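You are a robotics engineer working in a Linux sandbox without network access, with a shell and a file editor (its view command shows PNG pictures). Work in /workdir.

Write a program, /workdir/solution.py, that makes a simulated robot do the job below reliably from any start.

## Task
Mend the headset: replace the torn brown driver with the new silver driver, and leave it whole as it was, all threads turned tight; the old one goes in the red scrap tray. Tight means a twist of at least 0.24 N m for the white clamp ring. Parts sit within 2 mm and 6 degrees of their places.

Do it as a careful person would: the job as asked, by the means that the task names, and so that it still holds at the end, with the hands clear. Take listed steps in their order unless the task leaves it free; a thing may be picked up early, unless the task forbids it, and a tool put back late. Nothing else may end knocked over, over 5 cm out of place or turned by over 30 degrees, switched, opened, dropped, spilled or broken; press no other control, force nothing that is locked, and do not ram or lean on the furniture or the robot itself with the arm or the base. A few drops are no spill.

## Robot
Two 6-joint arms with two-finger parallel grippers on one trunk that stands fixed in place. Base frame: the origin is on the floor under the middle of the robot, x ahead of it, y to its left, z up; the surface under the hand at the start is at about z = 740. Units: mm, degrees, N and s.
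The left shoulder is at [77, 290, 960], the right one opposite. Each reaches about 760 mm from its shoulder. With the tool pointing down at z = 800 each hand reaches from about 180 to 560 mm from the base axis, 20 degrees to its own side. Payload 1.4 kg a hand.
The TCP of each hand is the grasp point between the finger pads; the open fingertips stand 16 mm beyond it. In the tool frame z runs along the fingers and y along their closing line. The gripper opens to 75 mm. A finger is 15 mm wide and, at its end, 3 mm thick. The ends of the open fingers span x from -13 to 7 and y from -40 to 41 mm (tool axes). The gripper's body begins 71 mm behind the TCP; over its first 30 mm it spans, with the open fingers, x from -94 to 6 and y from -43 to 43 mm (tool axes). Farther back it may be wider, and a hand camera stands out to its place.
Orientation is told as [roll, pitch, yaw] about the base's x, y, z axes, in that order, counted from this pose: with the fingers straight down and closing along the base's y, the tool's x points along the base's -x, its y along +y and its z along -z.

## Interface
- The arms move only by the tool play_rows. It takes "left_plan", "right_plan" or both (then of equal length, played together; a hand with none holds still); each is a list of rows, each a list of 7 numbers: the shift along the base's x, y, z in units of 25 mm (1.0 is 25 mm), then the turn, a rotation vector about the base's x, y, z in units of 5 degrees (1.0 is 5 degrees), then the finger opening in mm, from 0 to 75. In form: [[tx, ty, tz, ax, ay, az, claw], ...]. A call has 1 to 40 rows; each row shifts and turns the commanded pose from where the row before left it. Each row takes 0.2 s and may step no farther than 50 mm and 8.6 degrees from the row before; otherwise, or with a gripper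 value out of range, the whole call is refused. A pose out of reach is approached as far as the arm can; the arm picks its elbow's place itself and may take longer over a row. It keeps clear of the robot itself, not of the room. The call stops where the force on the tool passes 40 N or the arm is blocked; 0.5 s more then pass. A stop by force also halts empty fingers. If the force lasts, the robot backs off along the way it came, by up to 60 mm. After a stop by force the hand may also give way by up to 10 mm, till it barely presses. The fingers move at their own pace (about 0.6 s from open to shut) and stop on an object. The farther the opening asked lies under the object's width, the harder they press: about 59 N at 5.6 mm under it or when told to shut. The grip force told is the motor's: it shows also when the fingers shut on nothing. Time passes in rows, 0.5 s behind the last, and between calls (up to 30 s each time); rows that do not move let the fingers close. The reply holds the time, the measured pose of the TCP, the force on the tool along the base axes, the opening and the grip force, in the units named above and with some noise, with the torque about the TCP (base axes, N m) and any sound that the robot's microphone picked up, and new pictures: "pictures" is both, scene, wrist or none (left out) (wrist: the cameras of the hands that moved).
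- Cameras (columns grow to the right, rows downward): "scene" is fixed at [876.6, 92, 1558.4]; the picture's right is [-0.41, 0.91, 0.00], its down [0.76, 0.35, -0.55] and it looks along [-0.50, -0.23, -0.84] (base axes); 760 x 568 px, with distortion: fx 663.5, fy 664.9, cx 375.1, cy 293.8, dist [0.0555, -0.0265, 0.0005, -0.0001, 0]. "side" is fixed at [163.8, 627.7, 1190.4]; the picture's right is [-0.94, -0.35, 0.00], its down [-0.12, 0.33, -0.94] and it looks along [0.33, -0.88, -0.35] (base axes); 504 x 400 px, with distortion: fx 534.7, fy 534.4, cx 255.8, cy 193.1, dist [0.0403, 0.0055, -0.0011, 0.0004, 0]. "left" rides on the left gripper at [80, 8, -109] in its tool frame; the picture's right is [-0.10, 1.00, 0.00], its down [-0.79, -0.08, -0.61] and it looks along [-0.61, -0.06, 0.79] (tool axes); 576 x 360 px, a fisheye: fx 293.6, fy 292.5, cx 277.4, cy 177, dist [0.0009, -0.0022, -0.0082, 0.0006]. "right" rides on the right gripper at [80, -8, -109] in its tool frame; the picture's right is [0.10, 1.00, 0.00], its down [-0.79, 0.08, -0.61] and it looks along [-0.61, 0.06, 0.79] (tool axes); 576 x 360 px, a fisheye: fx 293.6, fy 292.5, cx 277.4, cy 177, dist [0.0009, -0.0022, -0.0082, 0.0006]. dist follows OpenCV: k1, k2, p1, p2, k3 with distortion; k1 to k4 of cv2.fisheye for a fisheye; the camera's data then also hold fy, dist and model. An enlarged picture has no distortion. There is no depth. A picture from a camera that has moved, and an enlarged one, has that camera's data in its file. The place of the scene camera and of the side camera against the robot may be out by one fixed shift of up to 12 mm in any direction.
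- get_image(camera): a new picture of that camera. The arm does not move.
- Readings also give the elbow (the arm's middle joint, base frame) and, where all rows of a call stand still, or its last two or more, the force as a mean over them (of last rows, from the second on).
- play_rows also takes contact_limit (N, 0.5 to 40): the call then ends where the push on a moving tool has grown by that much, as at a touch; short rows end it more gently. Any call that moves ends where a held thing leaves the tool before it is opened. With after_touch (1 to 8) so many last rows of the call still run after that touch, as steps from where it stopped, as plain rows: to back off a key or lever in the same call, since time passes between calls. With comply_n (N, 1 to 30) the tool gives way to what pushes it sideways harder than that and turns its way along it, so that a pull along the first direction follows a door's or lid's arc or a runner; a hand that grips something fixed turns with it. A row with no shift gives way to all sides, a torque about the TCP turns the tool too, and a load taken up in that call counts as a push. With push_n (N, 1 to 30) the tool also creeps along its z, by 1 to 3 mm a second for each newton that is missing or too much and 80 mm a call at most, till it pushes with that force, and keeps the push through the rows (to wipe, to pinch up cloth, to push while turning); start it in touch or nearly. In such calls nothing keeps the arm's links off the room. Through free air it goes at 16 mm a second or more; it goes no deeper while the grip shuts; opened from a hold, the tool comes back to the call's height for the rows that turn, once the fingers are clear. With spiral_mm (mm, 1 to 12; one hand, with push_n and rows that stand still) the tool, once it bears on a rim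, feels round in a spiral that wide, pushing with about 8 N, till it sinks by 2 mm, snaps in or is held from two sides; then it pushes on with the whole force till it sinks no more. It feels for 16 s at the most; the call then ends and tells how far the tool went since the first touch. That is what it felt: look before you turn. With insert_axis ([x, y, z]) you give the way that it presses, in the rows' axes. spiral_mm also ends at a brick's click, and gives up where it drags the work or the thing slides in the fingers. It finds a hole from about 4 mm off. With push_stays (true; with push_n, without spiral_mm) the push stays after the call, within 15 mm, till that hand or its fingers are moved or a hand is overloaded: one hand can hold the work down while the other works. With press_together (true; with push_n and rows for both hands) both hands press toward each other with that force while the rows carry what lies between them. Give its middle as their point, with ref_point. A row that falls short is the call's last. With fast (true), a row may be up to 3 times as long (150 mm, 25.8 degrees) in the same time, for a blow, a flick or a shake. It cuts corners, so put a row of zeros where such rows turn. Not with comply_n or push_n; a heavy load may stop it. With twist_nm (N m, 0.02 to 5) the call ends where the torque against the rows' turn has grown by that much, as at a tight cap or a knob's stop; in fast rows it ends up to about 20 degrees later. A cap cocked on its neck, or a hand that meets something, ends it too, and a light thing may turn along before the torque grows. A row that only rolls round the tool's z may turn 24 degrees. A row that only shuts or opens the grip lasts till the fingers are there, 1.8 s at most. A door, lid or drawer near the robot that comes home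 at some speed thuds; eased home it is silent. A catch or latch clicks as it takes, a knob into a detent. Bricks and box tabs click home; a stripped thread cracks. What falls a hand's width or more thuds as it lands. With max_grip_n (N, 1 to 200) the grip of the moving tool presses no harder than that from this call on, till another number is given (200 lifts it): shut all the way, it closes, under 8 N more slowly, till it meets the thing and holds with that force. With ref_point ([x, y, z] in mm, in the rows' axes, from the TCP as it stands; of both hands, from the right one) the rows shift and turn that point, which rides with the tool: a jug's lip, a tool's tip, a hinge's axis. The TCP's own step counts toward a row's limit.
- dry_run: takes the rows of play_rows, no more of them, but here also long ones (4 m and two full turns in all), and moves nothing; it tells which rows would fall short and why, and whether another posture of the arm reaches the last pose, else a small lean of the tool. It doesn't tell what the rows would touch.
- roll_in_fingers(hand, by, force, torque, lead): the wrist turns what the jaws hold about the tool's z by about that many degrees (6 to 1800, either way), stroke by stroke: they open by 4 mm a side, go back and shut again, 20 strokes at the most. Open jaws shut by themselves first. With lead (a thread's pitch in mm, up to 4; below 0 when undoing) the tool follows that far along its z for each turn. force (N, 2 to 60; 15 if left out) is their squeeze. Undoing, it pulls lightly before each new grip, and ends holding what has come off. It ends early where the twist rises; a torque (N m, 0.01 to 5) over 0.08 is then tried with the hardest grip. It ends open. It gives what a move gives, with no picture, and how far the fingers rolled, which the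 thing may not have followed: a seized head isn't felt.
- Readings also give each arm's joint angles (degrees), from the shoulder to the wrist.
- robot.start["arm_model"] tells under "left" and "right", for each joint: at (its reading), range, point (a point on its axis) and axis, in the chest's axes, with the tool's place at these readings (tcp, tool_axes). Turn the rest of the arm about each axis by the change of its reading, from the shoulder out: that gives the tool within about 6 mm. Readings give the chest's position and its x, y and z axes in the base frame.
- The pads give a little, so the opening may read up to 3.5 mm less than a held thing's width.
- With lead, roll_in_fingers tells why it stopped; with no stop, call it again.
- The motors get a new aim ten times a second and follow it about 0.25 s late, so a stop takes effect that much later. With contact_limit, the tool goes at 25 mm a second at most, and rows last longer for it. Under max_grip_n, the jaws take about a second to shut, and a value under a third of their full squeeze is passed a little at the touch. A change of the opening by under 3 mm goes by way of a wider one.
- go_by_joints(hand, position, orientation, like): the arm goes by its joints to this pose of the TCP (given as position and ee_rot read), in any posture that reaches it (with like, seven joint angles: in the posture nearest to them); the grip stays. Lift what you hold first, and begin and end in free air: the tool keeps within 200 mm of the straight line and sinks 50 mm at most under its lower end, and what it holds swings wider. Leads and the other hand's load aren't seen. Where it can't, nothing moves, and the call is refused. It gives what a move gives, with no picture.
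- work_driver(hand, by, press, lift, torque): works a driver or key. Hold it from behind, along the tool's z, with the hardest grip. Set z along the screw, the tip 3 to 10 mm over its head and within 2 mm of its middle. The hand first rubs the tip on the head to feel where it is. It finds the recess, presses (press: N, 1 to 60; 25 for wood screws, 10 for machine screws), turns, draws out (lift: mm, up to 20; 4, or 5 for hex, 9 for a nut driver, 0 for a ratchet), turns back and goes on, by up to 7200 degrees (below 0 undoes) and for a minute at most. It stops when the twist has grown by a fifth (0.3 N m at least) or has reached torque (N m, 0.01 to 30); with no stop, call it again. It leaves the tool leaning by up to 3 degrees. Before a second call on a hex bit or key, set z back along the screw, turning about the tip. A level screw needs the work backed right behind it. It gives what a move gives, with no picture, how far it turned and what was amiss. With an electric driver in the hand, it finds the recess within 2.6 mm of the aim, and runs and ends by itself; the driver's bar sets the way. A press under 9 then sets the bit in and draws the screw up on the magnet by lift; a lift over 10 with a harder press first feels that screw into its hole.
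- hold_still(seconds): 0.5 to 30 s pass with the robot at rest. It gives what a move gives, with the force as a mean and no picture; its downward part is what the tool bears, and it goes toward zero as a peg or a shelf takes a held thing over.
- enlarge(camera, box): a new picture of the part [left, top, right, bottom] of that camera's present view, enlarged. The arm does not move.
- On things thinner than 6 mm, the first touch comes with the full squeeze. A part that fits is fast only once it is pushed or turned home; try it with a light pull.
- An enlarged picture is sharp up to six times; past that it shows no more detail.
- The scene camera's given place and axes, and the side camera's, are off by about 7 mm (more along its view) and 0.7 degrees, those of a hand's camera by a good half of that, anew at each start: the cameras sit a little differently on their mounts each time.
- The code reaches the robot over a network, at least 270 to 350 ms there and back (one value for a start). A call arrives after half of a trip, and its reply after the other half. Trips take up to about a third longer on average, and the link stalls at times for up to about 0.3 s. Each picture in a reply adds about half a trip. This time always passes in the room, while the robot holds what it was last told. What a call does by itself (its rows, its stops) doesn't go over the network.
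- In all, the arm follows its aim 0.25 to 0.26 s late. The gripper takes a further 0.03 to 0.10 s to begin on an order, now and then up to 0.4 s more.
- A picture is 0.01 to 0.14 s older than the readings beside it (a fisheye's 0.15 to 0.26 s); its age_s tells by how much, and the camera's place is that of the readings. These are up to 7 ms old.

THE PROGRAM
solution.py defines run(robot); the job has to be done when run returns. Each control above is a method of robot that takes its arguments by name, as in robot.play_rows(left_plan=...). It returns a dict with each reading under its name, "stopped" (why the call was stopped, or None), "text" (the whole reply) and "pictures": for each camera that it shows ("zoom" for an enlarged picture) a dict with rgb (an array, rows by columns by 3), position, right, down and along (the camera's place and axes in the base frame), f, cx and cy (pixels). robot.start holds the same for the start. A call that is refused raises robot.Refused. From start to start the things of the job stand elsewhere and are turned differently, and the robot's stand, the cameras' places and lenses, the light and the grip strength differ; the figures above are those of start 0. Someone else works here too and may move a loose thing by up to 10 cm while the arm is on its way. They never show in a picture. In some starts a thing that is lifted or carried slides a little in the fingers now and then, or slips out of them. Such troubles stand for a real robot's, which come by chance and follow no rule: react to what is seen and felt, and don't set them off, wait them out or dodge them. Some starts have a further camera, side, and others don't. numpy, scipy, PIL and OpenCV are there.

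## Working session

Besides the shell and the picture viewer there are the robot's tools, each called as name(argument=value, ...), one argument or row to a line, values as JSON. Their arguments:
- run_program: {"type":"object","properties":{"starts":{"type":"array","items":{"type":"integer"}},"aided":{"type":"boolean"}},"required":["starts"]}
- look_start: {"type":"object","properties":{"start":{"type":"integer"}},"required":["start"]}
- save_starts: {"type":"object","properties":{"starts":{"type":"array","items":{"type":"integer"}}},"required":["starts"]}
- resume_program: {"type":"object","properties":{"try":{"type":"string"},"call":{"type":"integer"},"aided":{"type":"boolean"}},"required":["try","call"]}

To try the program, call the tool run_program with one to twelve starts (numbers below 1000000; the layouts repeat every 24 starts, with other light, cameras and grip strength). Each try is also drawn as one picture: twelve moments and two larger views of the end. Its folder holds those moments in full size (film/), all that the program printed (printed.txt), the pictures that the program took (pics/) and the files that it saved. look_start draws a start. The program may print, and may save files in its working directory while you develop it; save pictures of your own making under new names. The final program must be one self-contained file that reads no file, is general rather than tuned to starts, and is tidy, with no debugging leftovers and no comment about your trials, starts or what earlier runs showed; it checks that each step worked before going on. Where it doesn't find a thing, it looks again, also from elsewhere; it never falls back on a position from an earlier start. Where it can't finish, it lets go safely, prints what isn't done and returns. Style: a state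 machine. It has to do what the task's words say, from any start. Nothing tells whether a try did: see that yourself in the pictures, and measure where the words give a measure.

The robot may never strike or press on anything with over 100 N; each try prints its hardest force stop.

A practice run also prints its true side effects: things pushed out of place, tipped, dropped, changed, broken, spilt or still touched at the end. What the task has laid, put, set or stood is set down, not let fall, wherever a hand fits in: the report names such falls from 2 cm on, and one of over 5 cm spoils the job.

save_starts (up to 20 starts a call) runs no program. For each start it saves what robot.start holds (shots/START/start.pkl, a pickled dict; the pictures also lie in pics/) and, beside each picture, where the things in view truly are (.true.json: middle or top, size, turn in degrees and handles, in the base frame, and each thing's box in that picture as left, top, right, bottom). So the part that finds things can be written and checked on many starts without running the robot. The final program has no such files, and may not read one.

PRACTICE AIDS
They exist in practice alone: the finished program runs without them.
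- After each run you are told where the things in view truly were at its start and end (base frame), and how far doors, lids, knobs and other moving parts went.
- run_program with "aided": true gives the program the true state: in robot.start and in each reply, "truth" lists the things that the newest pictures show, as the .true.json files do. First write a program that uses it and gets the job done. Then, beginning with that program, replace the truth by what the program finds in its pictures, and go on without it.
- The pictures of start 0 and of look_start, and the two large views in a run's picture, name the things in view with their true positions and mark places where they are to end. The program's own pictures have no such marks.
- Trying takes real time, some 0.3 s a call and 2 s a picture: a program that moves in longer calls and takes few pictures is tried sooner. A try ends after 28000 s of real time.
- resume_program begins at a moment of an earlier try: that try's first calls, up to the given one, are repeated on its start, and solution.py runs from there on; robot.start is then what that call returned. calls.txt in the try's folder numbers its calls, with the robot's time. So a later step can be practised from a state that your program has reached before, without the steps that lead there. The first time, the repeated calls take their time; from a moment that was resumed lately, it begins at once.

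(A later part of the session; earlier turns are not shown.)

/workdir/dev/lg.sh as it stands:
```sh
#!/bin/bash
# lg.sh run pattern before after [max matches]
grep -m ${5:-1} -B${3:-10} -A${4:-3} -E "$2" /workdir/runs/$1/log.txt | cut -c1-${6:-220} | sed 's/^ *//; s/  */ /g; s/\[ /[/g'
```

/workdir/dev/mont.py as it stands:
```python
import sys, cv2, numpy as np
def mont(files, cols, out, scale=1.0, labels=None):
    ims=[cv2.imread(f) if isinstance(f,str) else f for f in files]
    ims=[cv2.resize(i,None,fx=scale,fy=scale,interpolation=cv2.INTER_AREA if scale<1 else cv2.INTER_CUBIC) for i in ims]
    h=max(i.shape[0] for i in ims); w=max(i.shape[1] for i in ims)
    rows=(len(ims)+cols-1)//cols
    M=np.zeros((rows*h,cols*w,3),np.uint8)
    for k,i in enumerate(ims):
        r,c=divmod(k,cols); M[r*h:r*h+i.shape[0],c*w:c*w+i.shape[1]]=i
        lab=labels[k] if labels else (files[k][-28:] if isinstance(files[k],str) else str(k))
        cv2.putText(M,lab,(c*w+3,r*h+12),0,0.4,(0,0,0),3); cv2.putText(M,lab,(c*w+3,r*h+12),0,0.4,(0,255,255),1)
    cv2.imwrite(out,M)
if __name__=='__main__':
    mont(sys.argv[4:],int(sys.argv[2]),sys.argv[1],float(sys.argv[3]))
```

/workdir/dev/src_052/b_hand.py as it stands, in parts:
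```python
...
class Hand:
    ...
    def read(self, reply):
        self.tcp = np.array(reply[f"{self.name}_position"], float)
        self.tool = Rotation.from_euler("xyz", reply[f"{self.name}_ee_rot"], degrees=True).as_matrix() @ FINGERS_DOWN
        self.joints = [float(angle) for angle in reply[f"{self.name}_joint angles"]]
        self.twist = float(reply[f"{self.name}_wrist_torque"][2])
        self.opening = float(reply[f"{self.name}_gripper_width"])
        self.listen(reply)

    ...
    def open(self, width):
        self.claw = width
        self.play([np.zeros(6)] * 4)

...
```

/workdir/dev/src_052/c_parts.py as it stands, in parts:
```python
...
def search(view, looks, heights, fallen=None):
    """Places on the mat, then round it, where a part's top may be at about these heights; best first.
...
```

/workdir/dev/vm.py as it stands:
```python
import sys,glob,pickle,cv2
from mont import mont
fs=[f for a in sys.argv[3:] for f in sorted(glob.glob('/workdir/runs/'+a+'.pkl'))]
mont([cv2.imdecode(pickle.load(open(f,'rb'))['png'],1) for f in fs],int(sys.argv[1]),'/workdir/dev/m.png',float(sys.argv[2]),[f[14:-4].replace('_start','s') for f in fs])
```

run_program(
  starts=[72,75,76,81,74,77,79,80,82,86,91,95],
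)

```text
start 72: the program ran to its end; ended at 1592 s after 937 calls; force stops 0; side effects: none; picture: runs/052_start72/film.png
truly, at the start (base frame, mm): new silver driver middle [424.0, -84.0, 760.0], turned -74.0 degrees; copper grille middle [497.0, 95.0, 789.0], turned -90.0 degrees; white clamp ring middle [497.0, 95.0, 787.0], turned -90.0 degrees; grey ear pad middle [497.0, 95.0, 793.0], turned -90.0 degrees; torn brown driver middle [497.0, 95.0, 783.0], turned -90.0 degrees; scrap top [395.0, -215.0, 756.0], turned -90.0 degrees; red scrap tray middle [395.0, -215.0, 763.0], turned -90.0 degrees; one-ear headset middle [437.0, 97.0, 768.0], turned -90.0 degrees; teal work board middle [435.0, 65.0, 756.0], turned -90.0 degrees
truly, at the end (base frame, mm): new silver driver middle [496.0, 95.0, 783.0], turned -44.0 degrees; copper grille middle [495.0, 95.0, 789.0], turned -93.0 degrees; white clamp ring middle [496.0, 95.0, 786.0], turned -58.0 degrees; grey ear pad middle [496.0, 95.0, 793.0], turned -91.0 degrees; torn brown driver middle [395.0, -217.0, 764.0], turned -132.0 degrees; scrap top [395.0, -215.0, 756.0], turned -90.0 degrees; red scrap tray middle [395.0, -215.0, 763.0], turned -90.0 degrees; one-ear headset middle [436.0, 98.0, 768.0], turned -91.0 degrees; teal work board middle [435.0, 65.0, 756.0], turned -90.0 degrees
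get bearings
loosen pad
take pad off
unscrew ring
take ring off
take grille off
take old driver out
scrap old driver
check tray
fit new driver
  setback: the new driver no longer lies where it did
recover
fit new driver
  setback: the new driver no longer lies where it did
recover
fit new driver
  setback: the new driver no longer lies where it did
recover
fit new driver
fit grille
set ring on
tighten ring
fit pad
The headset is mended.

start 75: the program ran to its end; ended at 1671 s after 1211 calls; force stops 0; side effects: none; picture: runs/052_start75/film.png
truly, at the start (base frame, mm): new silver driver middle [506.0, 17.0, 760.0], turned 38.0 degrees; copper grille middle [547.0, 195.0, 789.0], turned -90.0 degrees; white clamp ring middle [547.0, 195.0, 787.0], turned -90.0 degrees; grey ear pad middle [547.0, 195.0, 793.0], turned -90.0 degrees; torn brown driver middle [547.0, 195.0, 783.0], turned -90.0 degrees; scrap top [445.0, -115.0, 756.0], turned -90.0 degrees; red scrap tray middle [445.0, -115.0, 763.0], turned -90.0 degrees; one-ear headset middle [487.0, 198.0, 768.0], turned -90.0 degrees; teal work board middle [485.0, 165.0, 756.0], turned -90.0 degrees
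truly, at the end (base frame, mm): new silver driver middle [548.0, 194.0, 783.0], turned 65.0 degrees; copper grille middle [548.0, 194.0, 789.0], turned -95.0 degrees; white clamp ring middle [549.0, 193.0, 787.0], turned -30.0 degrees; grey ear pad middle [549.0, 193.0, 793.0], turned -87.0 degrees; torn brown driver middle [446.0, -117.0, 764.0], turned -138.0 degrees; scrap top [445.0, -115.0, 756.0], turned -90.0 degrees; red scrap tray middle [445.0, -115.0, 763.0], turned -90.0 degrees; one-ear headset middle [489.0, 198.0, 768.0], turned -92.0 degrees; teal work board middle [485.0, 165.0, 756.0], turned -90.0 degrees
get bearings
loosen pad
take pad off
unscrew ring
take ring off
take grille off
  setback: the grille sticks
recover
take grille off
  setback: the grille sticks
recover
take grille off
  setback: the grille sticks
recover
take grille off
  setback: the grille sticks
recover
take grille off
take old driver out
scrap old driver
check tray
fit new driver
  setback: the fingers sit too deep or too high on the driver
recover
fit new driver
  setback: the fingers sit too deep or too high on the driver
recover
fit new driver
  setback: the fingers sit too deep or too high on the driver
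recover
fit new driver
fit grille
set ring on
tighten ring
fit pad
The headset is mended.

start 76: the program ran to its end; ended at 1373 s after 993 calls; force stops 0; side effects: none; picture: runs/052_start76/film.png
truly, at the start (base frame, mm): new silver driver middle [503.0, -7.0, 760.0], turned 123.0 degrees; copper grille middle [447.0, 195.0, 789.0], turned -90.0 degrees; white clamp ring middle [447.0, 195.0, 787.0], turned -90.0 degrees; grey ear pad middle [447.0, 195.0, 793.0], turned -90.0 degrees; torn brown driver middle [447.0, 195.0, 783.0], turned -90.0 degrees; scrap top [495.0, -107.0, 756.0], turned 7.0 degrees; one-ear headset middle [387.0, 198.0, 768.0], turned -90.0 degrees; teal work board middle [385.0, 165.0, 756.0], turned -90.0 degrees; red scrap tray middle [495.0, -107.0, 763.0], turned 7.0 degrees; headset leaflet middle [712.0, 170.0, 873.0], turned -83.0 degrees
truly, at the end (base frame, mm): new silver driver middle [447.0, 194.0, 783.0], turned 108.0 degrees; copper grille middle [446.0, 194.0, 789.0], turned -97.0 degrees; white clamp ring middle [447.0, 194.0, 786.0], turned -59.0 degrees; grey ear pad middle [447.0, 194.0, 793.0], turned -89.0 degrees; torn brown driver middle [496.0, -108.0, 764.0], turned -134.0 degrees; scrap top [495.0, -107.0, 756.0], turned 7.0 degrees; one-ear headset middle [387.0, 198.0, 768.0], turned -91.0 degrees; teal work board middle [385.0, 165.0, 756.0], turned -90.0 degrees; red scrap tray middle [495.0, -107.0, 763.0], turned 7.0 degrees
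get bearings
loosen pad
take pad off
unscrew ring
take ring off
take grille off
take old driver out
scrap old driver
check tray
fit new driver
  setback: the new driver did not sit in its place
recover
fit new driver
fit grille
set ring on
tighten ring
fit pad
The headset is mended.

start 81: the program ran to its end; ended at 1473 s after 950 calls; force stops 0; side effects: none; picture: runs/052_start81/film.png
truly, at the start (base frame, mm): new silver driver middle [617.0, -34.0, 760.0], turned 136.0 degrees; copper grille middle [547.0, 195.0, 789.0], turned -90.0 degrees; white clamp ring middle [547.0, 195.0, 787.0], turned -90.0 degrees; grey ear pad middle [547.0, 195.0, 793.0], turned -90.0 degrees; torn brown driver middle [547.0, 195.0, 783.0], turned -90.0 degrees; scrap top [470.0, -50.0, 756.0], turned 36.0 degrees; one-ear headset middle [487.0, 198.0, 768.0], turned -90.0 degrees; teal work board middle [485.0, 165.0, 756.0], turned -90.0 degrees; red scrap tray middle [470.0, -50.0, 763.0], turned 36.0 degrees
truly, at the end (base frame, mm): new silver driver middle [548.0, 193.0, 783.0], turned -167.0 degrees; copper grille middle [548.0, 193.0, 789.0], turned -95.0 degrees; white clamp ring middle [549.0, 193.0, 786.0], turned -41.0 degrees; grey ear pad middle [549.0, 193.0, 793.0], turned -89.0 degrees; torn brown driver middle [471.0, -51.0, 764.0], turned -133.0 degrees; scrap top [470.0, -50.0, 756.0], turned 36.0 degrees; red scrap tray middle [470.0, -50.0, 763.0], turned 36.0 degrees; one-ear headset middle [489.0, 198.0, 768.0], turned -92.0 degrees; teal work board middle [485.0, 165.0, 756.0], turned -90.0 degrees
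get bearings
loosen pad
take pad off
unscrew ring
take ring off
take grille off
take old driver out
scrap old driver
check tray
fit new driver
  setback: the new driver no longer lies where it did
recover
fit new driver
fit grille
set ring on
tighten ring
fit pad
The headset is mended.

start 74: the program ran to its end; ended at 1315 s after 885 calls; force stops 0; side effects: none; picture: runs/052_start74/film.png
truly, at the start (base frame, mm): new silver driver middle [624.0, -74.0, 760.0], turned 151.0 degrees; copper grille middle [426.0, 136.0, 789.0], turned -45.0 degrees; white clamp ring middle [426.0, 136.0, 787.0], turned -45.0 degrees; grey ear pad middle [426.0, 136.0, 793.0], turned -45.0 degrees; torn brown driver middle [426.0, 136.0, 783.0], turned -45.0 degrees; scrap top [573.0, -156.0, 756.0], turned -45.0 degrees; one-ear headset middle [382.0, 95.0, 768.0], turned -45.0 degrees; teal work board middle [403.0, 71.0, 756.0], turned -45.0 degrees; red scrap tray middle [573.0, -156.0, 763.0], turned -45.0 degrees
truly, at the end (base frame, mm): new silver driver middle [426.0, 135.0, 783.0], turned -179.0 degrees; copper grille middle [426.0, 135.0, 789.0], turned -58.0 degrees; white clamp ring middle [427.0, 135.0, 786.0], turned -16.0 degrees; grey ear pad middle [427.0, 135.0, 793.0], turned -46.0 degrees; torn brown driver middle [572.0, -154.0, 764.0], turned -85.0 degrees; scrap top [573.0, -156.0, 756.0], turned -45.0 degrees; one-ear headset middle [382.0, 96.0, 768.0], turned -46.0 degrees; teal work board middle [403.0, 71.0, 756.0], turned -45.0 degrees; red scrap tray middle [573.0, -156.0, 763.0], turned -45.0 degrees
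get bearings
loosen pad
take pad off
unscrew ring
take ring off
take grille off
take old driver out
scrap old driver
check tray
fit new driver
fit grille
set ring on
tighten ring
fit pad
The headset is mended.

start 77: the program ran to its end; ended at 1592 s after 1050 calls; force stops 0; side effects: none; picture: runs/052_start77/film.png
truly, at the start (base frame, mm): new silver driver middle [582.0, 148.0, 760.0], turned 102.0 degrees; copper grille middle [497.0, 145.0, 789.0], turned -90.0 degrees; white clamp ring middle [497.0, 145.0, 787.0], turned -90.0 degrees; grey ear pad middle [497.0, 145.0, 793.0], turned -90.0 degrees; torn brown driver middle [497.0, 145.0, 783.0], turned -90.0 degrees; scrap top [395.0, -165.0, 756.0], turned -90.0 degrees; red scrap tray middle [395.0, -165.0, 763.0], turned -90.0 degrees; one-ear headset middle [437.0, 148.0, 768.0], turned -90.0 degrees; teal work board middle [435.0, 115.0, 756.0], turned -90.0 degrees
truly, at the end (base frame, mm): new silver driver middle [495.0, 145.0, 783.0], turned 95.0 degrees; copper grille middle [495.0, 145.0, 789.0], turned -96.0 degrees; white clamp ring middle [495.0, 145.0, 786.0], turned -40.0 degrees; grey ear pad middle [495.0, 145.0, 793.0], turned -90.0 degrees; torn brown driver middle [396.0, -166.0, 764.0], turned -147.0 degrees; scrap top [395.0, -165.0, 756.0], turned -90.0 degrees; red scrap tray middle [395.0, -165.0, 763.0], turned -90.0 degrees; one-ear headset middle [436.0, 148.0, 768.0], turned -91.0 degrees; teal work board middle [435.0, 115.0, 756.0], turned -90.0 degrees
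get bearings
loosen pad
take pad off
unscrew ring
take ring off
take grille off
take old driver out
scrap old driver
check tray
fit new driver
  setback: the fingers sit too deep or too high on the driver
recover
fit new driver
  setback: the fingers sit too deep or too high on the driver
recover
fit new driver
  setback: the new driver did not sit in its place
recover
fit new driver
fit grille
set ring on
  setback: the clamp ring no longer lies where it did
recover
set ring on
tighten ring
fit pad
The headset is mended.

start 79: the program ran to its end; ended at 1555 s after 1065 calls; force stops 0; side effects: none; picture: runs/052_start79/film.png
truly, at the start (base frame, mm): new silver driver middle [525.0, 12.0, 760.0], turned -110.0 degrees; copper grille middle [497.0, 195.0, 789.0], turned -90.0 degrees; white clamp ring middle [497.0, 195.0, 787.0], turned -90.0 degrees; grey ear pad middle [497.0, 195.0, 793.0], turned -90.0 degrees; torn brown driver middle [497.0, 195.0, 783.0], turned -90.0 degrees; scrap top [422.0, -57.0, 756.0], turned -179.0 degrees; red scrap tray middle [422.0, -57.0, 763.0], turned -179.0 degrees; one-ear headset middle [437.0, 198.0, 768.0], turned -90.0 degrees; teal work board middle [435.0, 165.0, 756.0], turned -90.0 degrees
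truly, at the end (base frame, mm): new silver driver middle [496.0, 195.0, 783.0], turned -111.0 degrees; copper grille middle [495.0, 195.0, 789.0], turned -94.0 degrees; white clamp ring middle [496.0, 195.0, 786.0], turned -57.0 degrees; grey ear pad middle [496.0, 195.0, 793.0], turned -88.0 degrees; torn brown driver middle [423.0, -58.0, 764.0], turned -135.0 degrees; scrap top [422.0, -57.0, 756.0], turned -179.0 degrees; red scrap tray middle [422.0, -57.0, 763.0], turned -179.0 degrees; one-ear headset middle [436.0, 198.0, 768.0], turned -91.0 degrees; teal work board middle [435.0, 165.0, 756.0], turned -90.0 degrees
get bearings
loosen pad
take pad off
unscrew ring
take ring off
take grille off
take old driver out
scrap old driver
check tray
fit new driver
  setback: the fingers do not get round the new driver
recover
fit new driver
  setback: the fingers sit too deep or too high on the driver
recover
fit new driver
  setback: the new driver does not go down into its place
recover
fit new driver
fit grille
set ring on
tighten ring
fit pad
The headset is mended.

start 80: the program ran to its end; ended at 1712 s after 939 calls; force stops 0; side effects: none; picture: runs/052_start80/film.png
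truly, at the start (base frame, mm): new silver driver middle [425.0, -32.0, 760.0], turned 88.0 degrees; copper grille middle [447.0, 145.0, 789.0], turned -90.0 degrees; white clamp ring middle [447.0, 145.0, 787.0], turned -90.0 degrees; grey ear pad middle [447.0, 145.0, 793.0], turned -90.0 degrees; torn brown driver middle [447.0, 145.0, 783.0], turned -90.0 degrees; scrap top [345.0, -165.0, 756.0], turned -90.0 degrees; one-ear headset middle [387.0, 148.0, 768.0], turned -90.0 degrees; red scrap tray middle [345.0, -165.0, 763.0], turned -90.0 degrees; teal work board middle [385.0, 115.0, 756.0], turned -90.0 degrees; headset leaflet middle [682.0, 179.0, 873.0], turned -92.0 degrees
truly, at the end (base frame, mm): new silver driver middle [446.0, 144.0, 783.0], turned 143.0 degrees; copper grille middle [446.0, 144.0, 789.0], turned -86.0 degrees; white clamp ring middle [446.0, 145.0, 786.0], turned -31.0 degrees; grey ear pad middle [446.0, 145.0, 793.0], turned -90.0 degrees; torn brown driver middle [347.0, -166.0, 764.0], turned -131.0 degrees; scrap top [345.0, -165.0, 756.0], turned -90.0 degrees; red scrap tray middle [345.0, -165.0, 763.0], turned -90.0 degrees; one-ear headset middle [387.0, 148.0, 768.0], turned -91.0 degrees; teal work board middle [385.0, 115.0, 756.0], turned -90.0 degrees
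get bearings
loosen pad
take pad off
unscrew ring
take ring off
take grille off
take old driver out
scrap old driver
  setback: the torn driver no longer lies where it did
recover
scrap old driver
check tray
fit new driver
  setback: the new driver no longer lies where it did
recover
fit new driver
fit grille
set ring on
tighten ring
fit pad
The headset is mended.

start 82: the program ran to its end; ended at 1387 s after 943 calls; force stops 0; side effects: none; picture: runs/052_start82/film.png
truly, at the start (base frame, mm): new silver driver middle [492.0, -159.0, 760.0], turned -33.0 degrees; copper grille middle [497.0, 145.0, 789.0], turned -90.0 degrees; white clamp ring middle [497.0, 145.0, 787.0], turned -90.0 degrees; grey ear pad middle [497.0, 145.0, 793.0], turned -90.0 degrees; torn brown driver middle [497.0, 145.0, 783.0], turned -90.0 degrees; scrap top [395.0, -165.0, 756.0], turned -90.0 degrees; red scrap tray middle [395.0, -165.0, 763.0], turned -90.0 degrees; one-ear headset middle [437.0, 147.0, 768.0], turned -90.0 degrees; teal work board middle [435.0, 115.0, 756.0], turned -90.0 degrees
truly, at the end (base frame, mm): new silver driver middle [498.0, 143.0, 783.0], turned 25.0 degrees; copper grille middle [499.0, 143.0, 789.0], turned -92.0 degrees; white clamp ring middle [499.0, 143.0, 787.0], turned -19.0 degrees; grey ear pad middle [499.0, 143.0, 793.0], turned -78.0 degrees; torn brown driver middle [395.0, -166.0, 764.0], turned -80.0 degrees; scrap top [395.0, -165.0, 756.0], turned -90.0 degrees; red scrap tray middle [395.0, -165.0, 763.0], turned -90.0 degrees; one-ear headset middle [439.0, 147.0, 768.0], turned -91.0 degrees; teal work board middle [435.0, 115.0, 756.0], turned -90.0 degrees
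get bearings
loosen pad
take pad off
unscrew ring
take ring off
take grille off
take old driver out
scrap old driver
  setback: the torn driver no longer lies where it did
recover
scrap old driver
check tray
fit new driver
fit grille
set ring on
tighten ring
fit pad
The headset is mended.

start 86: the program ran to its end; ended at 1710 s after 1150 calls; force stops 0; side effects: none; picture: runs/052_start86/film.png
truly, at the start (base frame, mm): new silver driver middle [598.0, -195.0, 760.0], turned -2.0 degrees; copper grille middle [547.0, 95.0, 789.0], turned -90.0 degrees; white clamp ring middle [547.0, 95.0, 787.0], turned -90.0 degrees; grey ear pad middle [547.0, 95.0, 793.0], turned -90.0 degrees; torn brown driver middle [547.0, 95.0, 783.0], turned -90.0 degrees; scrap top [445.0, -215.0, 756.0], turned -90.0 degrees; red scrap tray middle [445.0, -215.0, 763.0], turned -90.0 degrees; teal work board middle [485.0, 65.0, 756.0], turned -90.0 degrees; one-ear headset middle [487.0, 98.0, 768.0], turned -90.0 degrees
truly, at the end (base frame, mm): new silver driver middle [549.0, 93.0, 783.0], turned 45.0 degrees; copper grille middle [549.0, 93.0, 789.0], turned -96.0 degrees; white clamp ring middle [549.0, 93.0, 786.0], turned -112.0 degrees; grey ear pad middle [549.0, 93.0, 793.0], turned -83.0 degrees; torn brown driver middle [445.0, -218.0, 764.0], turned -131.0 degrees; scrap top [445.0, -215.0, 756.0], turned -90.0 degrees; red scrap tray middle [445.0, -215.0, 763.0], turned -90.0 degrees; one-ear headset middle [489.0, 98.0, 768.0], turned -92.0 degrees; teal work board middle [485.0, 65.0, 756.0], turned -90.0 degrees
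get bearings
loosen pad
take pad off
unscrew ring
  setback: the fingers do not get round the clamp ring
recover
unscrew ring
take ring off
take grille off
take old driver out
scrap old driver
check tray
fit new driver
fit grille
set ring on
  setback: the clamp ring no longer lies where it did
recover
set ring on
tighten ring
fit pad
The headset is mended.

start 91: the program ran to its end; ended at 1486 s after 936 calls; force stops 0; side effects: none; picture: runs/052_start91/film.png
truly, at the start (base frame, mm): new silver driver middle [506.0, -78.0, 760.0], turned 104.0 degrees; copper grille middle [497.0, 195.0, 789.0], turned -90.0 degrees; white clamp ring middle [497.0, 195.0, 787.0], turned -90.0 degrees; grey ear pad middle [497.0, 195.0, 793.0], turned -90.0 degrees; torn brown driver middle [497.0, 195.0, 783.0], turned -90.0 degrees; scrap top [395.0, -115.0, 756.0], turned -90.0 degrees; red scrap tray middle [395.0, -115.0, 763.0], turned -90.0 degrees; one-ear headset middle [437.0, 198.0, 768.0], turned -90.0 degrees; teal work board middle [435.0, 165.0, 756.0], turned -90.0 degrees
truly, at the end (base frame, mm): new silver driver middle [496.0, 195.0, 783.0], turned 177.0 degrees; copper grille middle [495.0, 195.0, 789.0], turned -94.0 degrees; white clamp ring middle [496.0, 195.0, 786.0], turned -51.0 degrees; grey ear pad middle [496.0, 195.0, 793.0], turned -88.0 degrees; torn brown driver middle [396.0, -118.0, 764.0], turned -144.0 degrees; scrap top [395.0, -115.0, 756.0], turned -90.0 degrees; red scrap tray middle [395.0, -115.0, 763.0], turned -90.0 degrees; one-ear headset middle [436.0, 198.0, 768.0], turned -91.0 degrees; teal work board middle [435.0, 165.0, 756.0], turned -90.0 degrees
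get bearings
loosen pad
take pad off
unscrew ring
take ring off
take grille off
take old driver out
scrap old driver
check tray
fit new driver
  setback: the new driver no longer lies where it did
recover
fit new driver
fit grille
set ring on
tighten ring
fit pad
  setback: the left arm was stopped: stopped in row 6 (left hand): the held thing left the tool; the commanded pose is now the measured one
recover
fit pad
The headset is mended.

start 95: the program ran to its end; ended at 1596 s after 1106 calls; force stops 0; side effects: none; picture: runs/052_start95/film.png
truly, at the start (base frame, mm): new silver driver middle [539.0, -29.0, 760.0], turned 68.0 degrees; copper grille middle [547.0, 145.0, 789.0], turned -90.0 degrees; white clamp ring middle [547.0, 145.0, 787.0], turned -90.0 degrees; grey ear pad middle [547.0, 145.0, 793.0], turned -90.0 degrees; torn brown driver middle [547.0, 145.0, 783.0], turned -90.0 degrees; scrap top [523.0, -137.0, 756.0], turned 147.0 degrees; one-ear headset middle [487.0, 147.0, 768.0], turned -90.0 degrees; red scrap tray middle [523.0, -137.0, 763.0], turned 147.0 degrees; teal work board middle [485.0, 115.0, 756.0], turned -90.0 degrees
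truly, at the end (base frame, mm): new silver driver middle [549.0, 143.0, 783.0], turned 53.0 degrees; copper grille middle [549.0, 143.0, 789.0], turned -100.0 degrees; white clamp ring middle [549.0, 143.0, 786.0], turned -71.0 degrees; grey ear pad middle [549.0, 143.0, 793.0], turned -90.0 degrees; torn brown driver middle [522.0, -137.0, 764.0], turned -142.0 degrees; scrap top [523.0, -137.0, 756.0], turned 148.0 degrees; red scrap tray middle [523.0, -137.0, 763.0], turned 148.0 degrees; one-ear headset middle [489.0, 147.0, 768.0], turned -92.0 degrees; teal work board middle [485.0, 115.0, 756.0], turned -90.0 degrees
get bearings
loosen pad
take pad off
unscrew ring
take ring off
take grille off
take old driver out
scrap old driver
check tray
fit new driver
fit grille
set ring on
tighten ring
fit pad
The headset is mended.
```

```bash
cd /workdir/dev; for s in 72 81 77 80 82 86 91; do echo "=== $s"; ./lg.sh 052_start$s 'no longer lies' 3 0 3 170; done
```

```text
=== 72
fit new driver: guess=[-12.5 -150. 16. ] top=[-13.8 -150.4 18.6] at_h=[-12.1 -148.2 16. ] lean=0.5 q=0.76
[414] look l tip=[-9.3 -147. 48.4] rpy=[-0.6 -16.7 -46. ] jump=[1.1 0.7 -1.9] n=[265] w=54.3
fit new driver: guess=[-12.1 -148.2 16. ] None
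setback: the new driver no longer lies where it did
--
fit new driver: guess=[-73.6 -127.9 16. ] top=[-73.4 -127.5 16.6] at_h=[-73.2 -127.8 16. ] lean=1.8 q=0.98
[440] look l tip=[-70.4 -129.8 49.4] rpy=[0.2 -12.7 -89.7] jump=[-0.6 -0.5 0.3] n=[174] w=53.6
fit new driver: guess=[-73.2 -127.8 16. ] None
setback: the new driver no longer lies where it did
--
fit new driver: guess=[-73.6 -127.8 16. ] top=[-73.3 -127.6 16.5] at_h=[-73.1 -127.9 16. ] lean=1.7 q=0.99
[468] look l tip=[-74.7 -130. 49. ] rpy=[0. -12.2 -119.9] jump=[-1.7 -1.1 0.7] n=[234] w=53.8
fit new driver: guess=[-73.1 -127.9 16. ] None
setback: the new driver no longer lies where it did
=== 81
[446] look r tip=[-224.7 -330.1 215.7] rpy=[-0.9 -12.3 55.3] jump=[-0.1 -0.4 0.5] n=[333, 346] w=74.7
[449] look r tip=[134.1 -194.3 47.8] rpy=[0.2 -34.4 26.3] jump=[0.6 0.1 -1.7] n=[137] w=54.5
fit new driver: guess=[133.2 -197.4 16. ] None
setback: the new driver no longer lies where it did
=== 77
== set_ring_on at call 766, t=None, real 06:46:18
[771] look l tip=[-47.7 209.6 39.3] rpy=[0.3 -13.2 4.1] jump=[0.3 -1.1 0.2] n=[284] w=65.5
fit clamp ring: guess=[-48.5 212.7 15. ] None
setback: the clamp ring no longer lies where it did
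=== 80
[365] look r tip=[-97. -337.8 215.9] rpy=[-1.4 -11.4 53.9] jump=[-0.3 -0.2 0.1] n=[256, 252] w=75.3
[370] look r tip=[-31.7 -40.4 42.9] rpy=[0.5 -11.5 52.3] jump=[0.6 -6.7 -2.9] n=[183] w=54.2
fit torn driver: guess=[-35.8 -36.5 16. ] top=[-36.2 -35. 15.2] at_h=[-36.5 -35.5 16. ] lean=5.1@-107 q=0.72
setback: the torn driver no longer lies where it did
--
fit new driver: guess=[40. -147.5 16. ] top=[35.7 -149.9 20.3] at_h=[38.7 -146.1 16. ] lean=0.4 q=0.75
[474] look l tip=[40.3 -151.2 44.2] rpy=[-0.1 -12.4 -42.1] jump=[-0.9 -0.1 -1.6] n=[200] w=54.1
fit new driver: guess=[38.7 -146.1 16. ] None
setback: the new driver no longer lies where it did
=== 82
[388] look r tip=[-155. -327.2 214.1] rpy=[0.8 -12.2 48.5] jump=[0.1 -0.4 0.2] n=[242, 240] w=74.5
[393] look r tip=[-100.8 -125. 44.1] rpy=[0.2 -12.4 46.8] jump=[4.7 -3.7 -0.4] n=[216] w=54.1
fit torn driver: guess=[-108.2 -123.2 16. ] None
setback: the torn driver no longer lies where it did
=== 86
fit clamp ring: guess=[-52.6 212.4 15. ] top=[-52.7 212.5 14.5] at_h=[-53.1 212.5 15. ] lean=0.3 q=0.81
[731] look l tip=[-47. 213.1 41.9] rpy=[0.3 -16.4 -14.3] jump=[-0.3 -0.4 -0.2] n=[312] w=66.0
fit clamp ring: guess=[-53.1 212.5 15. ] None
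setback: the clamp ring no longer lies where it did
=== 91
[414] look r tip=[-164.9 -345.2 214.6] rpy=[-1.2 -11.4 62.3] jump=[0.4 -0.2 0.2] n=[311, 316] w=74.8
[417] look r tip=[68.5 -233.3 46.8] rpy=[1. -12.2 27.5] jump=[-5. 4.8 -2.2] n=[297] w=54.0
fit new driver: guess=[69.9 -242.7 16. ] None
setback: the new driver no longer lies where it did
```

```bash
cd /workdir/dev; ./lg.sh 052_start75 'grille sticks' 9 0 2 170; for s in 72 75 76 81 74 77 79 80 82 86 91 95; do grep 'stroke -1' ../runs/052_start$s/log.txt | tail -1 | cut -c1-190; done
```

```text
[284] descend () {'stall': 3} ok=True steps=2 tip-goal=[-0.6 0.3 -0.9]
[293] descend () {'above': 7.1} ok=True steps=5 tip-goal=[1.5 -0.5 6.7]
[296] descend () {'stall': 3} ok=True steps=3 tip-goal=[0.3 0.1 -0.3]
[299] shut 15 w=43.6 moved=[0.8 3.7 -0.2] lag=[-0.2 0.6 -2.3]
[300] look l tip=[64.3 29.4 33.4] rpy=[-5.5 -13.7 -11.8] jump=[0.1 -0.6 -0.4] n=[267] w=43.6
fit grille: guess=[63.7 28.4 39.9] top=[64.6 29.5 40.3] at_h=[65. 29.3 39.9] lean=0.8 q=1.00
[307] look l tip=[61.7 30. 37.9] rpy=[-5.6 -12.8 -11.8] jump=[-0.1 0.6 -0.6] n=[281] w=43.6
cup [61.9 28.6 3.2]
[325] descend () {'stall': 20} ok=True steps=17 tip-goal=[0. -0.3 0.4]
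setback: the grille sticks
--
fit grille: guess=[64.1 28.4 40.9] top=[64.7 29.3 40. ] at_h=[63.9 29.6 40.9] lean=0.2 q=1.00
[343] descend () {'above': 7.1} ok=True steps=1 tip-goal=[0.1 -1.1 8.2]
[348] descend () {'stall': 3} ok=True steps=5 tip-goal=[-0.7 0.3 -0.8]
[350] shut 15 w=45.4 moved=[-1.3 0.6 -2.9] lag=[1.4 -1.8 2.2]
[351] look l tip=[65.2 28.4 33. ] rpy=[-0.8 -12.2 -12.5] jump=[-0.4 -1.1 -0. ] n=[245] w=45.4
fit grille: guess=[64.8 29.3 39.9] top=[64.2 28.4 40. ] at_h=[64.3 28.3 39.9] lean=0.2 q=1.00
[358] look l tip=[62. 29.3 37.1] rpy=[-0.7 -11.2 -12.4] jump=[0.3 0.2 -0.6] n=[288] w=45.4
cup [61.1 29.4 3.5]
[383] descend () {'stall': 20} ok=False steps=24 tip-goal=[1.1 -0.4 1.8]
setback: the grille sticks
    [856] stroke -1 angle=126 twists=[0.09, 0.06, 0.08, 0.06, 0.11, 0.05, 0.15, 0.16, 0.16, 0.27, 0.33, 0.47, 0.67]
    [1143] stroke -1 angle=106 twists=[0.06, 0.14, 0.16, 0.11, 0.13, 0.16, 0.14, 0.24, 0.33, 0.47, 0.65]
    [932] stroke -1 angle=126 twists=[0.09, 0.05, 0.06, 0.04, 0.07, 0.08, 0.08, 0.1, 0.22, 0.26, 0.31, 0.5, 0.65]
    [868] stroke -1 angle=126 twists=[0.07, 0.08, 0.08, 0.07, 0.1, 0.08, 0.09, 0.11, 0.25, 0.2, 0.3, 0.42, 0.6]
    [803] stroke -1 angle=134 twists=[0.09, 0.1, 0.05, 0.1, 0.08, 0.07, 0.07, 0.1, 0.13, 0.23, 0.3, 0.46, 0.59, 0.87]
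    [985] stroke -1 angle=134 twists=[0.04, 0.08, 0.08, 0.06, 0.1, 0.1, 0.1, 0.14, 0.18, 0.22, 0.25, 0.46, 0.55, 0.84]
    [1005] stroke -1 angle=134 twists=[0.09, 0.08, 0.08, 0.1, 0.07, 0.11, 0.07, 0.1, 0.21, 0.27, 0.28, 0.41, 0.56, 0.76]
    [870] stroke -1 angle=135 twists=[0.12, 0.07, 0.11, 0.09, 0.09, 0.02, 0.1, 0.12, 0.17, 0.22, 0.3, 0.38, 0.57, 0.74]
    [875] stroke -1 angle=105 twists=[0.03, 0.13, 0.2, 0.08, 0.2, 0.19, 0.23, 0.34, 0.38, 0.57, 0.61]
    [1068] stroke -1 angle=55 twists=[0.16, 0.2, 0.33, 0.4, 0.51, 0.77]
    [833] stroke -1 angle=135 twists=[0.06, 0.06, 0.03, 0.1, 0.06, 0.05, 0.07, 0.12, 0.2, 0.25, 0.28, 0.49, 0.56, 0.69]
    [1019] stroke -1 angle=44 twists=[0.24, 0.32, 0.39, 0.58, 0.85]
```

```bash
cd /workdir/dev; python3 vm.py 4 0.62 '052_start72/v0415z' '052_start72/v0441z' '052_start72/v0469z' '052_start80/v0475z' '052_start86/v0732z' '052_start77/v0772z' '052_start80/v0371z' '052_start82/v0394z' '052_start81/v0450z' '052_start91/v0418z' '052_start75/v0308z' '052_start75/v0359z'
```

```text
(no output)
```

View /workdir/dev/m.png

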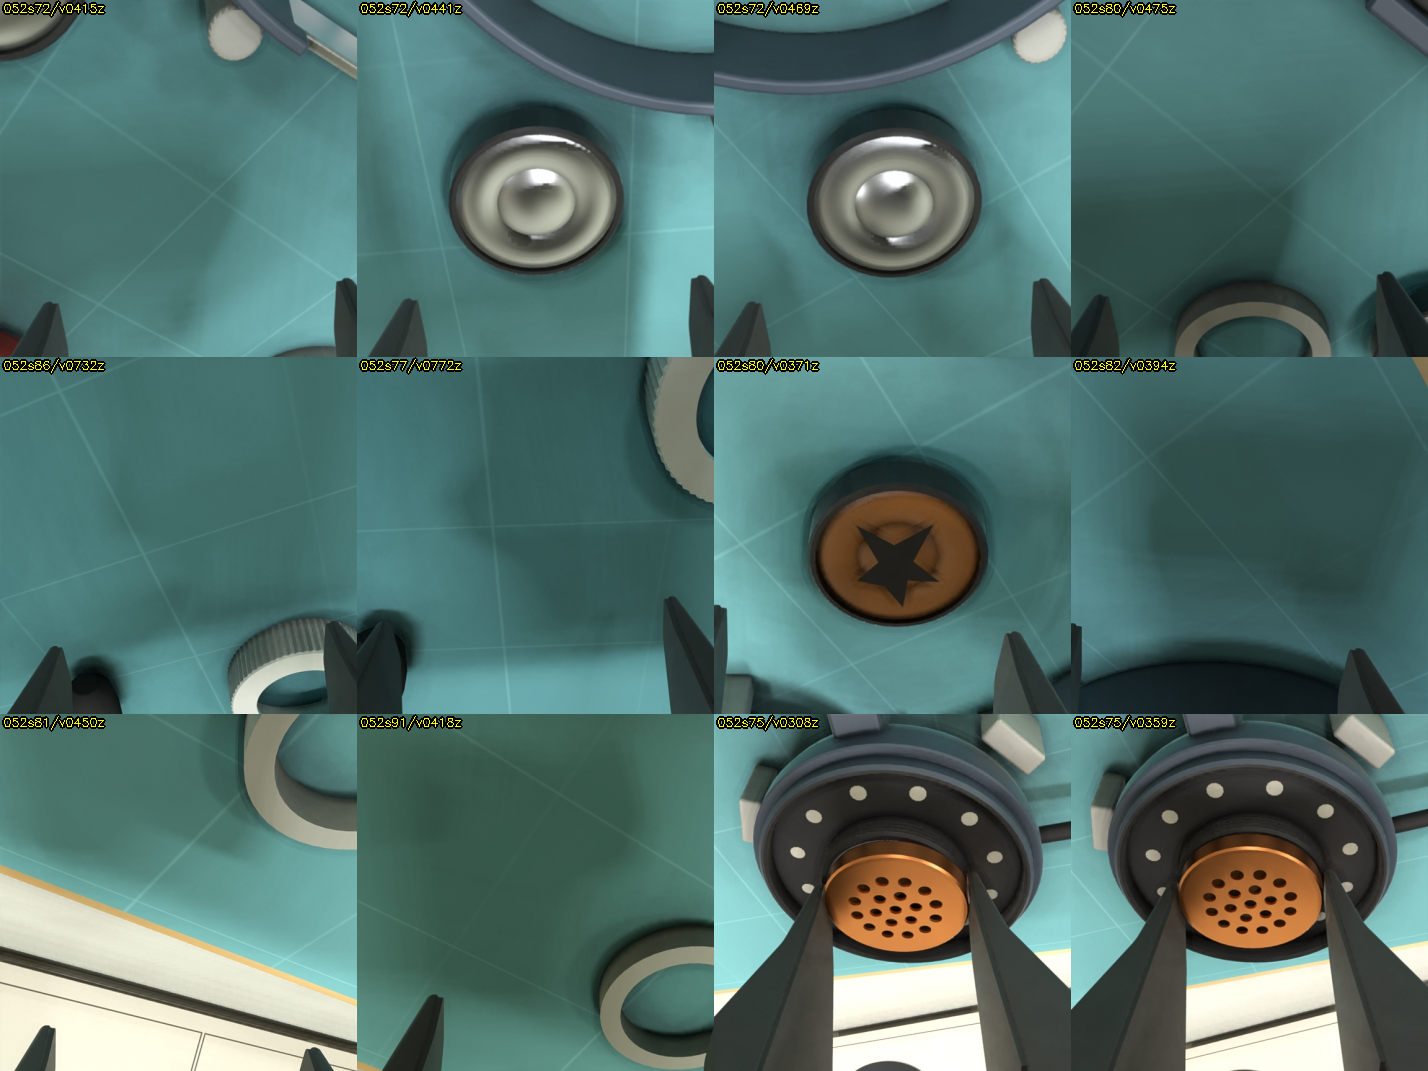

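```bash
cd /workdir/dev; python3 t_fit.py NEW_DRIVER 052_start72/v0441z 052_start72/v0469z; cp m.png m1.png;  python3 t_fit.py OLD_DRIVER 052_start80/v0371z; python3 -c "
import cv2,numpy as np
a,b=cv2.imread('m1.png'),cv2.imread('m.png'); cv2.imwrite('m.png',np.hstack([a,b]))"; awk '/^take grille off/{c++} c>=1&&c<=4' ../runs/052_start75/log.txt | grep -v "fit grille\|cup \[" | cut -c1-130 | head -70
```

```text
052_start72/v0441z None | best 0.51 True [ -74.2 -131.2   13.5] [ 3.6 -5.5  0. ] 84
052_start72/v0469z None | best 0.52 True [ -75.6 -133.3   11.4] [ 6.  -2.2  0. ] 82
052_start80/v0371z (array([-36.2, -35. ,  15.2]), 5.1, np.float64(0.72)) | best 0.72 True [-36.2 -35.   15.2] [ 4.8 -1.5  0. ] 72
take grille off
    == take_grille_off at call 254, t=399.6, real 06:28:04
    [258] look l  tip=[66.4 29.2 65.1] rpy=[ -2.8 -13.2 -11.2] jump=[-1.1  1.8 -0.4] n=[304] w=58.3
    [264] descend () {'above': 12.6} ok=True steps=3 tip-goal=[ 0.2 -0.4 11.9]
    [265] look l  tip=[65.1 27.1 47.8] rpy=[ -0.4 -12.2 -12.7] jump=[-0.1 -0.6 -0.2] n=[285] w=58.3
    [268] descend () {'above': 7.1} ok=True steps=2 tip-goal=[ 0.3 -0.4  8.2]
    [272] descend () {'stall': 3} ok=True steps=4 tip-goal=[ 0.3  0.6 -0.8]
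    [282] descend () {'above': 7.1} ok=True steps=5 tip-goal=[ 1.  -0.3  6.7]
    [284] descend () {'stall': 3} ok=True steps=2 tip-goal=[-0.6  0.3 -0.9]
    [293] descend () {'above': 7.1} ok=True steps=5 tip-goal=[ 1.5 -0.5  6.7]
    [296] descend () {'stall': 3} ok=True steps=3 tip-goal=[ 0.3  0.1 -0.3]
    [299] shut 15 w=43.6 moved=[ 0.8  3.7 -0.2] lag=[-0.2  0.6 -2.3]
    [300] look l  tip=[64.3 29.4 33.4] rpy=[ -5.5 -13.7 -11.8] jump=[ 0.1 -0.6 -0.4] n=[267] w=43.6
    [307] look l  tip=[61.7 30.  37.9] rpy=[ -5.6 -12.8 -11.8] jump=[-0.1  0.6 -0.6] n=[281] w=43.6
    [325] descend () {'stall': 20} ok=True steps=17 tip-goal=[ 0.  -0.3  0.4]
  setback: the grille sticks
recover
    == recover at call 329, t=490.9, real 06:30:35
take grille off
    == take_grille_off at call 331, t=494.1, real 06:30:38
    [334] look l  tip=[64.2 27.2 62.3] rpy=[ -4.  -13.6 -11.8] jump=[0.1 0.6 0.9] n=[305] w=58.4
    [340] descend () {'above': 12.6} ok=True steps=3 tip-goal=[ 0.8 -0.4 11.8]
    [341] look l  tip=[66.8 27.8 48. ] rpy=[ -0.3 -12.1 -12.5] jump=[-0.2 -0.9 -0. ] n=[279] w=58.4
    [343] descend () {'above': 7.1} ok=True steps=1 tip-goal=[ 0.1 -1.1  8.2]
    [348] descend () {'stall': 3} ok=True steps=5 tip-goal=[-0.7  0.3 -0.8]
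    [350] shut 15 w=45.4 moved=[-1.3  0.6 -2.9] lag=[ 1.4 -1.8  2.2]
    [351] look l  tip=[65.2 28.4 33. ] rpy=[ -0.8 -12.2 -12.5] jump=[-0.4 -1.1 -0. ] n=[245] w=45.4
    [358] look l  tip=[62.  29.3 37.1] rpy=[ -0.7 -11.2 -12.4] jump=[ 0.3  0.2 -0.6] n=[288] w=45.4
    [383] descend () {'stall': 20} ok=False steps=24 tip-goal=[ 1.1 -0.4  1.8]
  setback: the grille sticks
recover
    == recover at call 387, t=561.8, real 06:33:07
take grille off
    == take_grille_off at call 389, t=565.1, real 06:33:10
    [392] look l  tip=[61.2 25.2 58.1] rpy=[ -3.7 -13.  -11.8] jump=[-0.2 -0.6  0.6] n=[303] w=57.5
    [398] descend () {'above': 12.6} ok=True steps=3 tip-goal=[ 0.4 -0.4 11.8]
    [400] look l  tip=[66.6 29.7 46.9] rpy=[ -0.3 -11.9 -12.4] jump=[0.2 1.8 0.3] n=[280] w=57.5
    [400] relook x2
    [402] descend () {'above': 7.1} ok=True steps=1 tip-goal=[-0.4  0.9  8.3]
    [406] descend () {'stall': 3} ok=True steps=4 tip-goal=[-0.1  0.4  0.5]
    [415] descend () {'above': 7.1} ok=True steps=5 tip-goal=[ 0.8 -0.3  8.3]
    [421] descend () {'stall': 3} ok=True steps=6 tip-goal=[0.9 0.4 0.3]
    [425] shut 15 w=45.4 moved=[ 0.2  3.2 -2.7] lag=[ 0.1 -0.1 -3.2]
    [426] look l  tip=[66.4 28.1 31. ] rpy=[ -3.8 -13.2 -11.7] jump=[ 0.  -0.7 -0.6] n=[253] w=45.4
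    [433] look l  tip=[63.1 29.  34.7] rpy=[ -3.8 -12.2 -11.7] jump=[ 0.1  0.2 -0.7] n=[265] w=45.4
    [450] descend () {'stall': 20} ok=True steps=16 tip-goal=[ 0.7 -1.1  0.5]
  setback: the grille sticks
recover
    == recover at call 454, t=642.4, real 06:35:36
take grille off
    == take_grille_off at call 456, t=645.7, real 06:35:40
    [459] look l  tip=[63.  29.1 64.5] rpy=[ -3.8 -13.5 -11.7] jump=[0.3 1.3 1.3] n=[309] w=57.5
    [465] descend () {'above': 12.6} ok=True steps=3 tip-goal=[ 0.  -0.2 13.1]
    [466] look l  tip=[66.5 27.1 49.2] rpy=[ -0.3 -12.  -12.4] jump=[-0.2 -0.5 -0.3] n=[282] w=57.5
    [468] descend () {'above': 7.1} ok=True steps=1 tip-goal=[-0.3 -0.4  8.3]
    [473] descend () {'stall': 3} ok=True steps=5 tip-goal=[-0.5 -0.2  0.5]
    [482] descend () {'above': 7.1} ok=True steps=5 tip-goal=[ 1.5 -0.8  8.2]
    [485] descend () {'stall': 3} ok=True steps=3 tip-goal=[0.1 0.2 0.1]
    [488] shut 15 w=45.3 moved=[-0.8  3.8 -4. ] lag=[-0.5  0.1 -3.2]
    [489] look l  tip=[65.2 28.3 31.5] rpy=[ -2.9 -12.8 -11.8] jump=[ 0.1 -0.7 -0.6] n=[266] w=45.3
    [496] look l  tip=[61.6 29.2 36.6] rpy=[ -2.9 -11.7 -11.8] jump=[-0.3  0.  -0.4] n=[266] w=45.3
    [519] descend () {'stall': 20} ok=True steps=22 tip-goal=[0.3 0.  0.5]
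  setback: the grille sticks
recover
    == recover at call 523, t=724.8, real 06:37:58
```

View /workdir/dev/m.png

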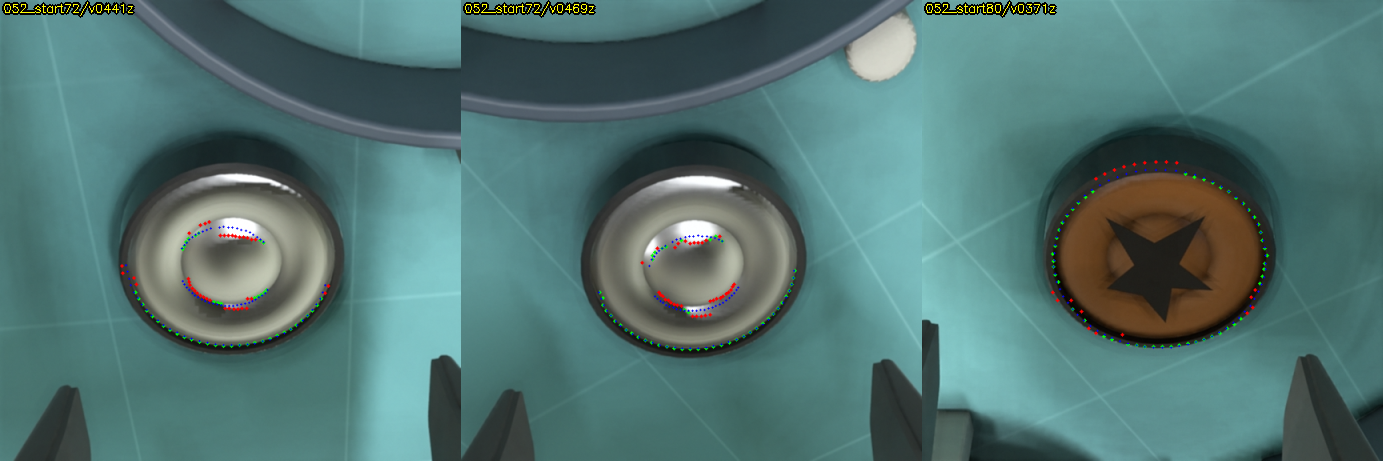

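```bash
cd /workdir/dev; python3 - <<'E'
import re,glob,numpy as np
np.set_printoptions(precision=1,suppress=True,linewidth=200)
R=[]
for d in sorted(glob.glob('/workdir/runs/04[35]_*')+glob.glob('/workdir/runs/052_*')):
    L=open(d+'/log.txt').read().split('\n')
    for i,l in enumerate(L):
        m=re.search(r"\[(\d+)\] descend \(\) \{'stall': 3\}.*tip-goal=\[(.*)\]",l)
        if m and 'shut' in L[i+1]:
            f=lambda s:np.array(list(map(float,s.split())))
            mv=f(re.search(r'moved=\[(.*?)\]',L[i+1]).group(1)); lag=f(re.search(r'lag=\[(.*?)\]',L[i+1]).group(1))
            n=int(re.search(r'\[(\d+)\]',L[i+1]).group(1))-int(m.group(1))-1
            j=i+2
            while 'look' not in L[j] or 'relook' in L[j]: j+=1
            tip=f(re.search(r'tip=\[(.*?)\]',L[j]).group(1))
            R.append((d[-11:],L[j].split()[2],n,mv,lag,tip,int(m.group(1))))
mz=np.array([r[3][2] for r in R]); print(len(R),np.percentile(mz,[1,5,10,25,50,75,95]))
for r in R:
    if r[3][2]<-1.5: print(r[0],r[6],r[1],'settle',r[2],'mv',r[3],'lag0',round(r[4][2]-r[3][2],1),'tip',r[5])
l0=np.array([r[4][2]-r[3][2] for r in R])
for a,b in ((-9,-1),(-1,0),(0,1),(1,2),(2,3),(3,4),(4,9)):
    s=(l0>=a)&(l0<b); print(a,b,s.sum(),mz[s].mean().round(2),(mz[s]<-1.5).sum())
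E
```

```text
335 [-3.4 -1.9 -1.4 -0.5 -0.1  0.   0.5]
043_start31 260 l settle 4 mv [-1.4  0.4 -1.9] lag0 1.9 tip [62.1 30.2 35.1]
043_start37 447 r settle 0 mv [-0.3  0.5 -4.2] lag0 1.9 tip [ 145.  -232.     2.9]
043_start44 473 l settle 0 mv [-2.   2.  -3.4] lag0 0.6 tip [  11.2 -164.1    8.4]
043_start44 517 l settle 0 mv [-0.5  0.1 -1.7] lag0 -0.5 tip [  11.9 -164.5    4.2]
043_start44 540 l settle 0 mv [-0.3  0.3 -2. ] lag0 -6.3 tip [  12.3 -165.     8.6]
043_start46 486 l settle 4 mv [-0.6 -0.  -3. ] lag0 2.0 tip [65.7 30.  34.4]
045_start54 599 l settle 2 mv [-1.2  0.4 -2.6] lag0 1.8 tip [   5.6 -163.2    8.3]
045_start54 624 l settle 1 mv [-0.8  1.6 -2.4] lag0 1.6 tip [   5.5 -163.5    7.3]
045_start56 412 r settle 2 mv [ 0.7 -0.9 -1.7] lag0 3.8 tip [-27.3 -36.2   6.6]
045_start60 294 l settle 2 mv [-0.8 -0.7 -3.3] lag0 1.5 tip [63.6 30.9 30.6]
045_start60 882 l settle 4 mv [-1.6  0.1 -1.6] lag0 1.7 tip [ 53.2 204.4   4.9]
045_start66 748 l settle 3 mv [-0.5  0.9 -1.9] lag0 1.8 tip [ -57.1 -149.5   11.3]
052_start75 223 l settle 2 mv [-1.6  1.3 -3.4] lag0 1.5 tip [63.3 28.5 30.6]
052_start75 348 l settle 1 mv [-1.3  0.6 -2.9] lag0 5.1 tip [65.2 28.4 33. ]
052_start75 421 l settle 3 mv [ 0.2  3.2 -2.7] lag0 -0.5 tip [66.4 28.1 31. ]
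052_start75 485 l settle 2 mv [-0.8  3.8 -4. ] lag0 0.8 tip [65.2 28.3 31.5]
052_start75 722 l settle 1 mv [-1.  -1.1 -1.9] lag0 3.6 tip [  21.5 -151.1    9.7]
052_start75 785 l settle 2 mv [-2.   0.1 -3. ] lag0 1.6 tip [  16.3 -156.1    6.2]
052_start76 433 l settle 3 mv [-0.9  1.1 -1.9] lag0 4.6 tip [ 118.  -170.4   10.4]
052_start77 274 l settle 3 mv [-1.3  0.3 -1.9] lag0 1.9 tip [60.1 30.1 33.9]
052_start81 230 l settle 2 mv [-1.9  0.4 -2.6] lag0 6.4 tip [62.7 28.8 33.2]
052_start82 549 l settle 1 mv [-1.   1.3 -1.8] lag0 -0.4 tip [-107.8 -123.8   12. ]
-9 -1 16 -0.1 1
-1 0 19 -0.52 3
0 1 23 -0.57 2
1 2 188 -0.34 10
2 3 62 -0.12 1
3 4 18 -0.44 2
4 9 9 -0.88 3
```

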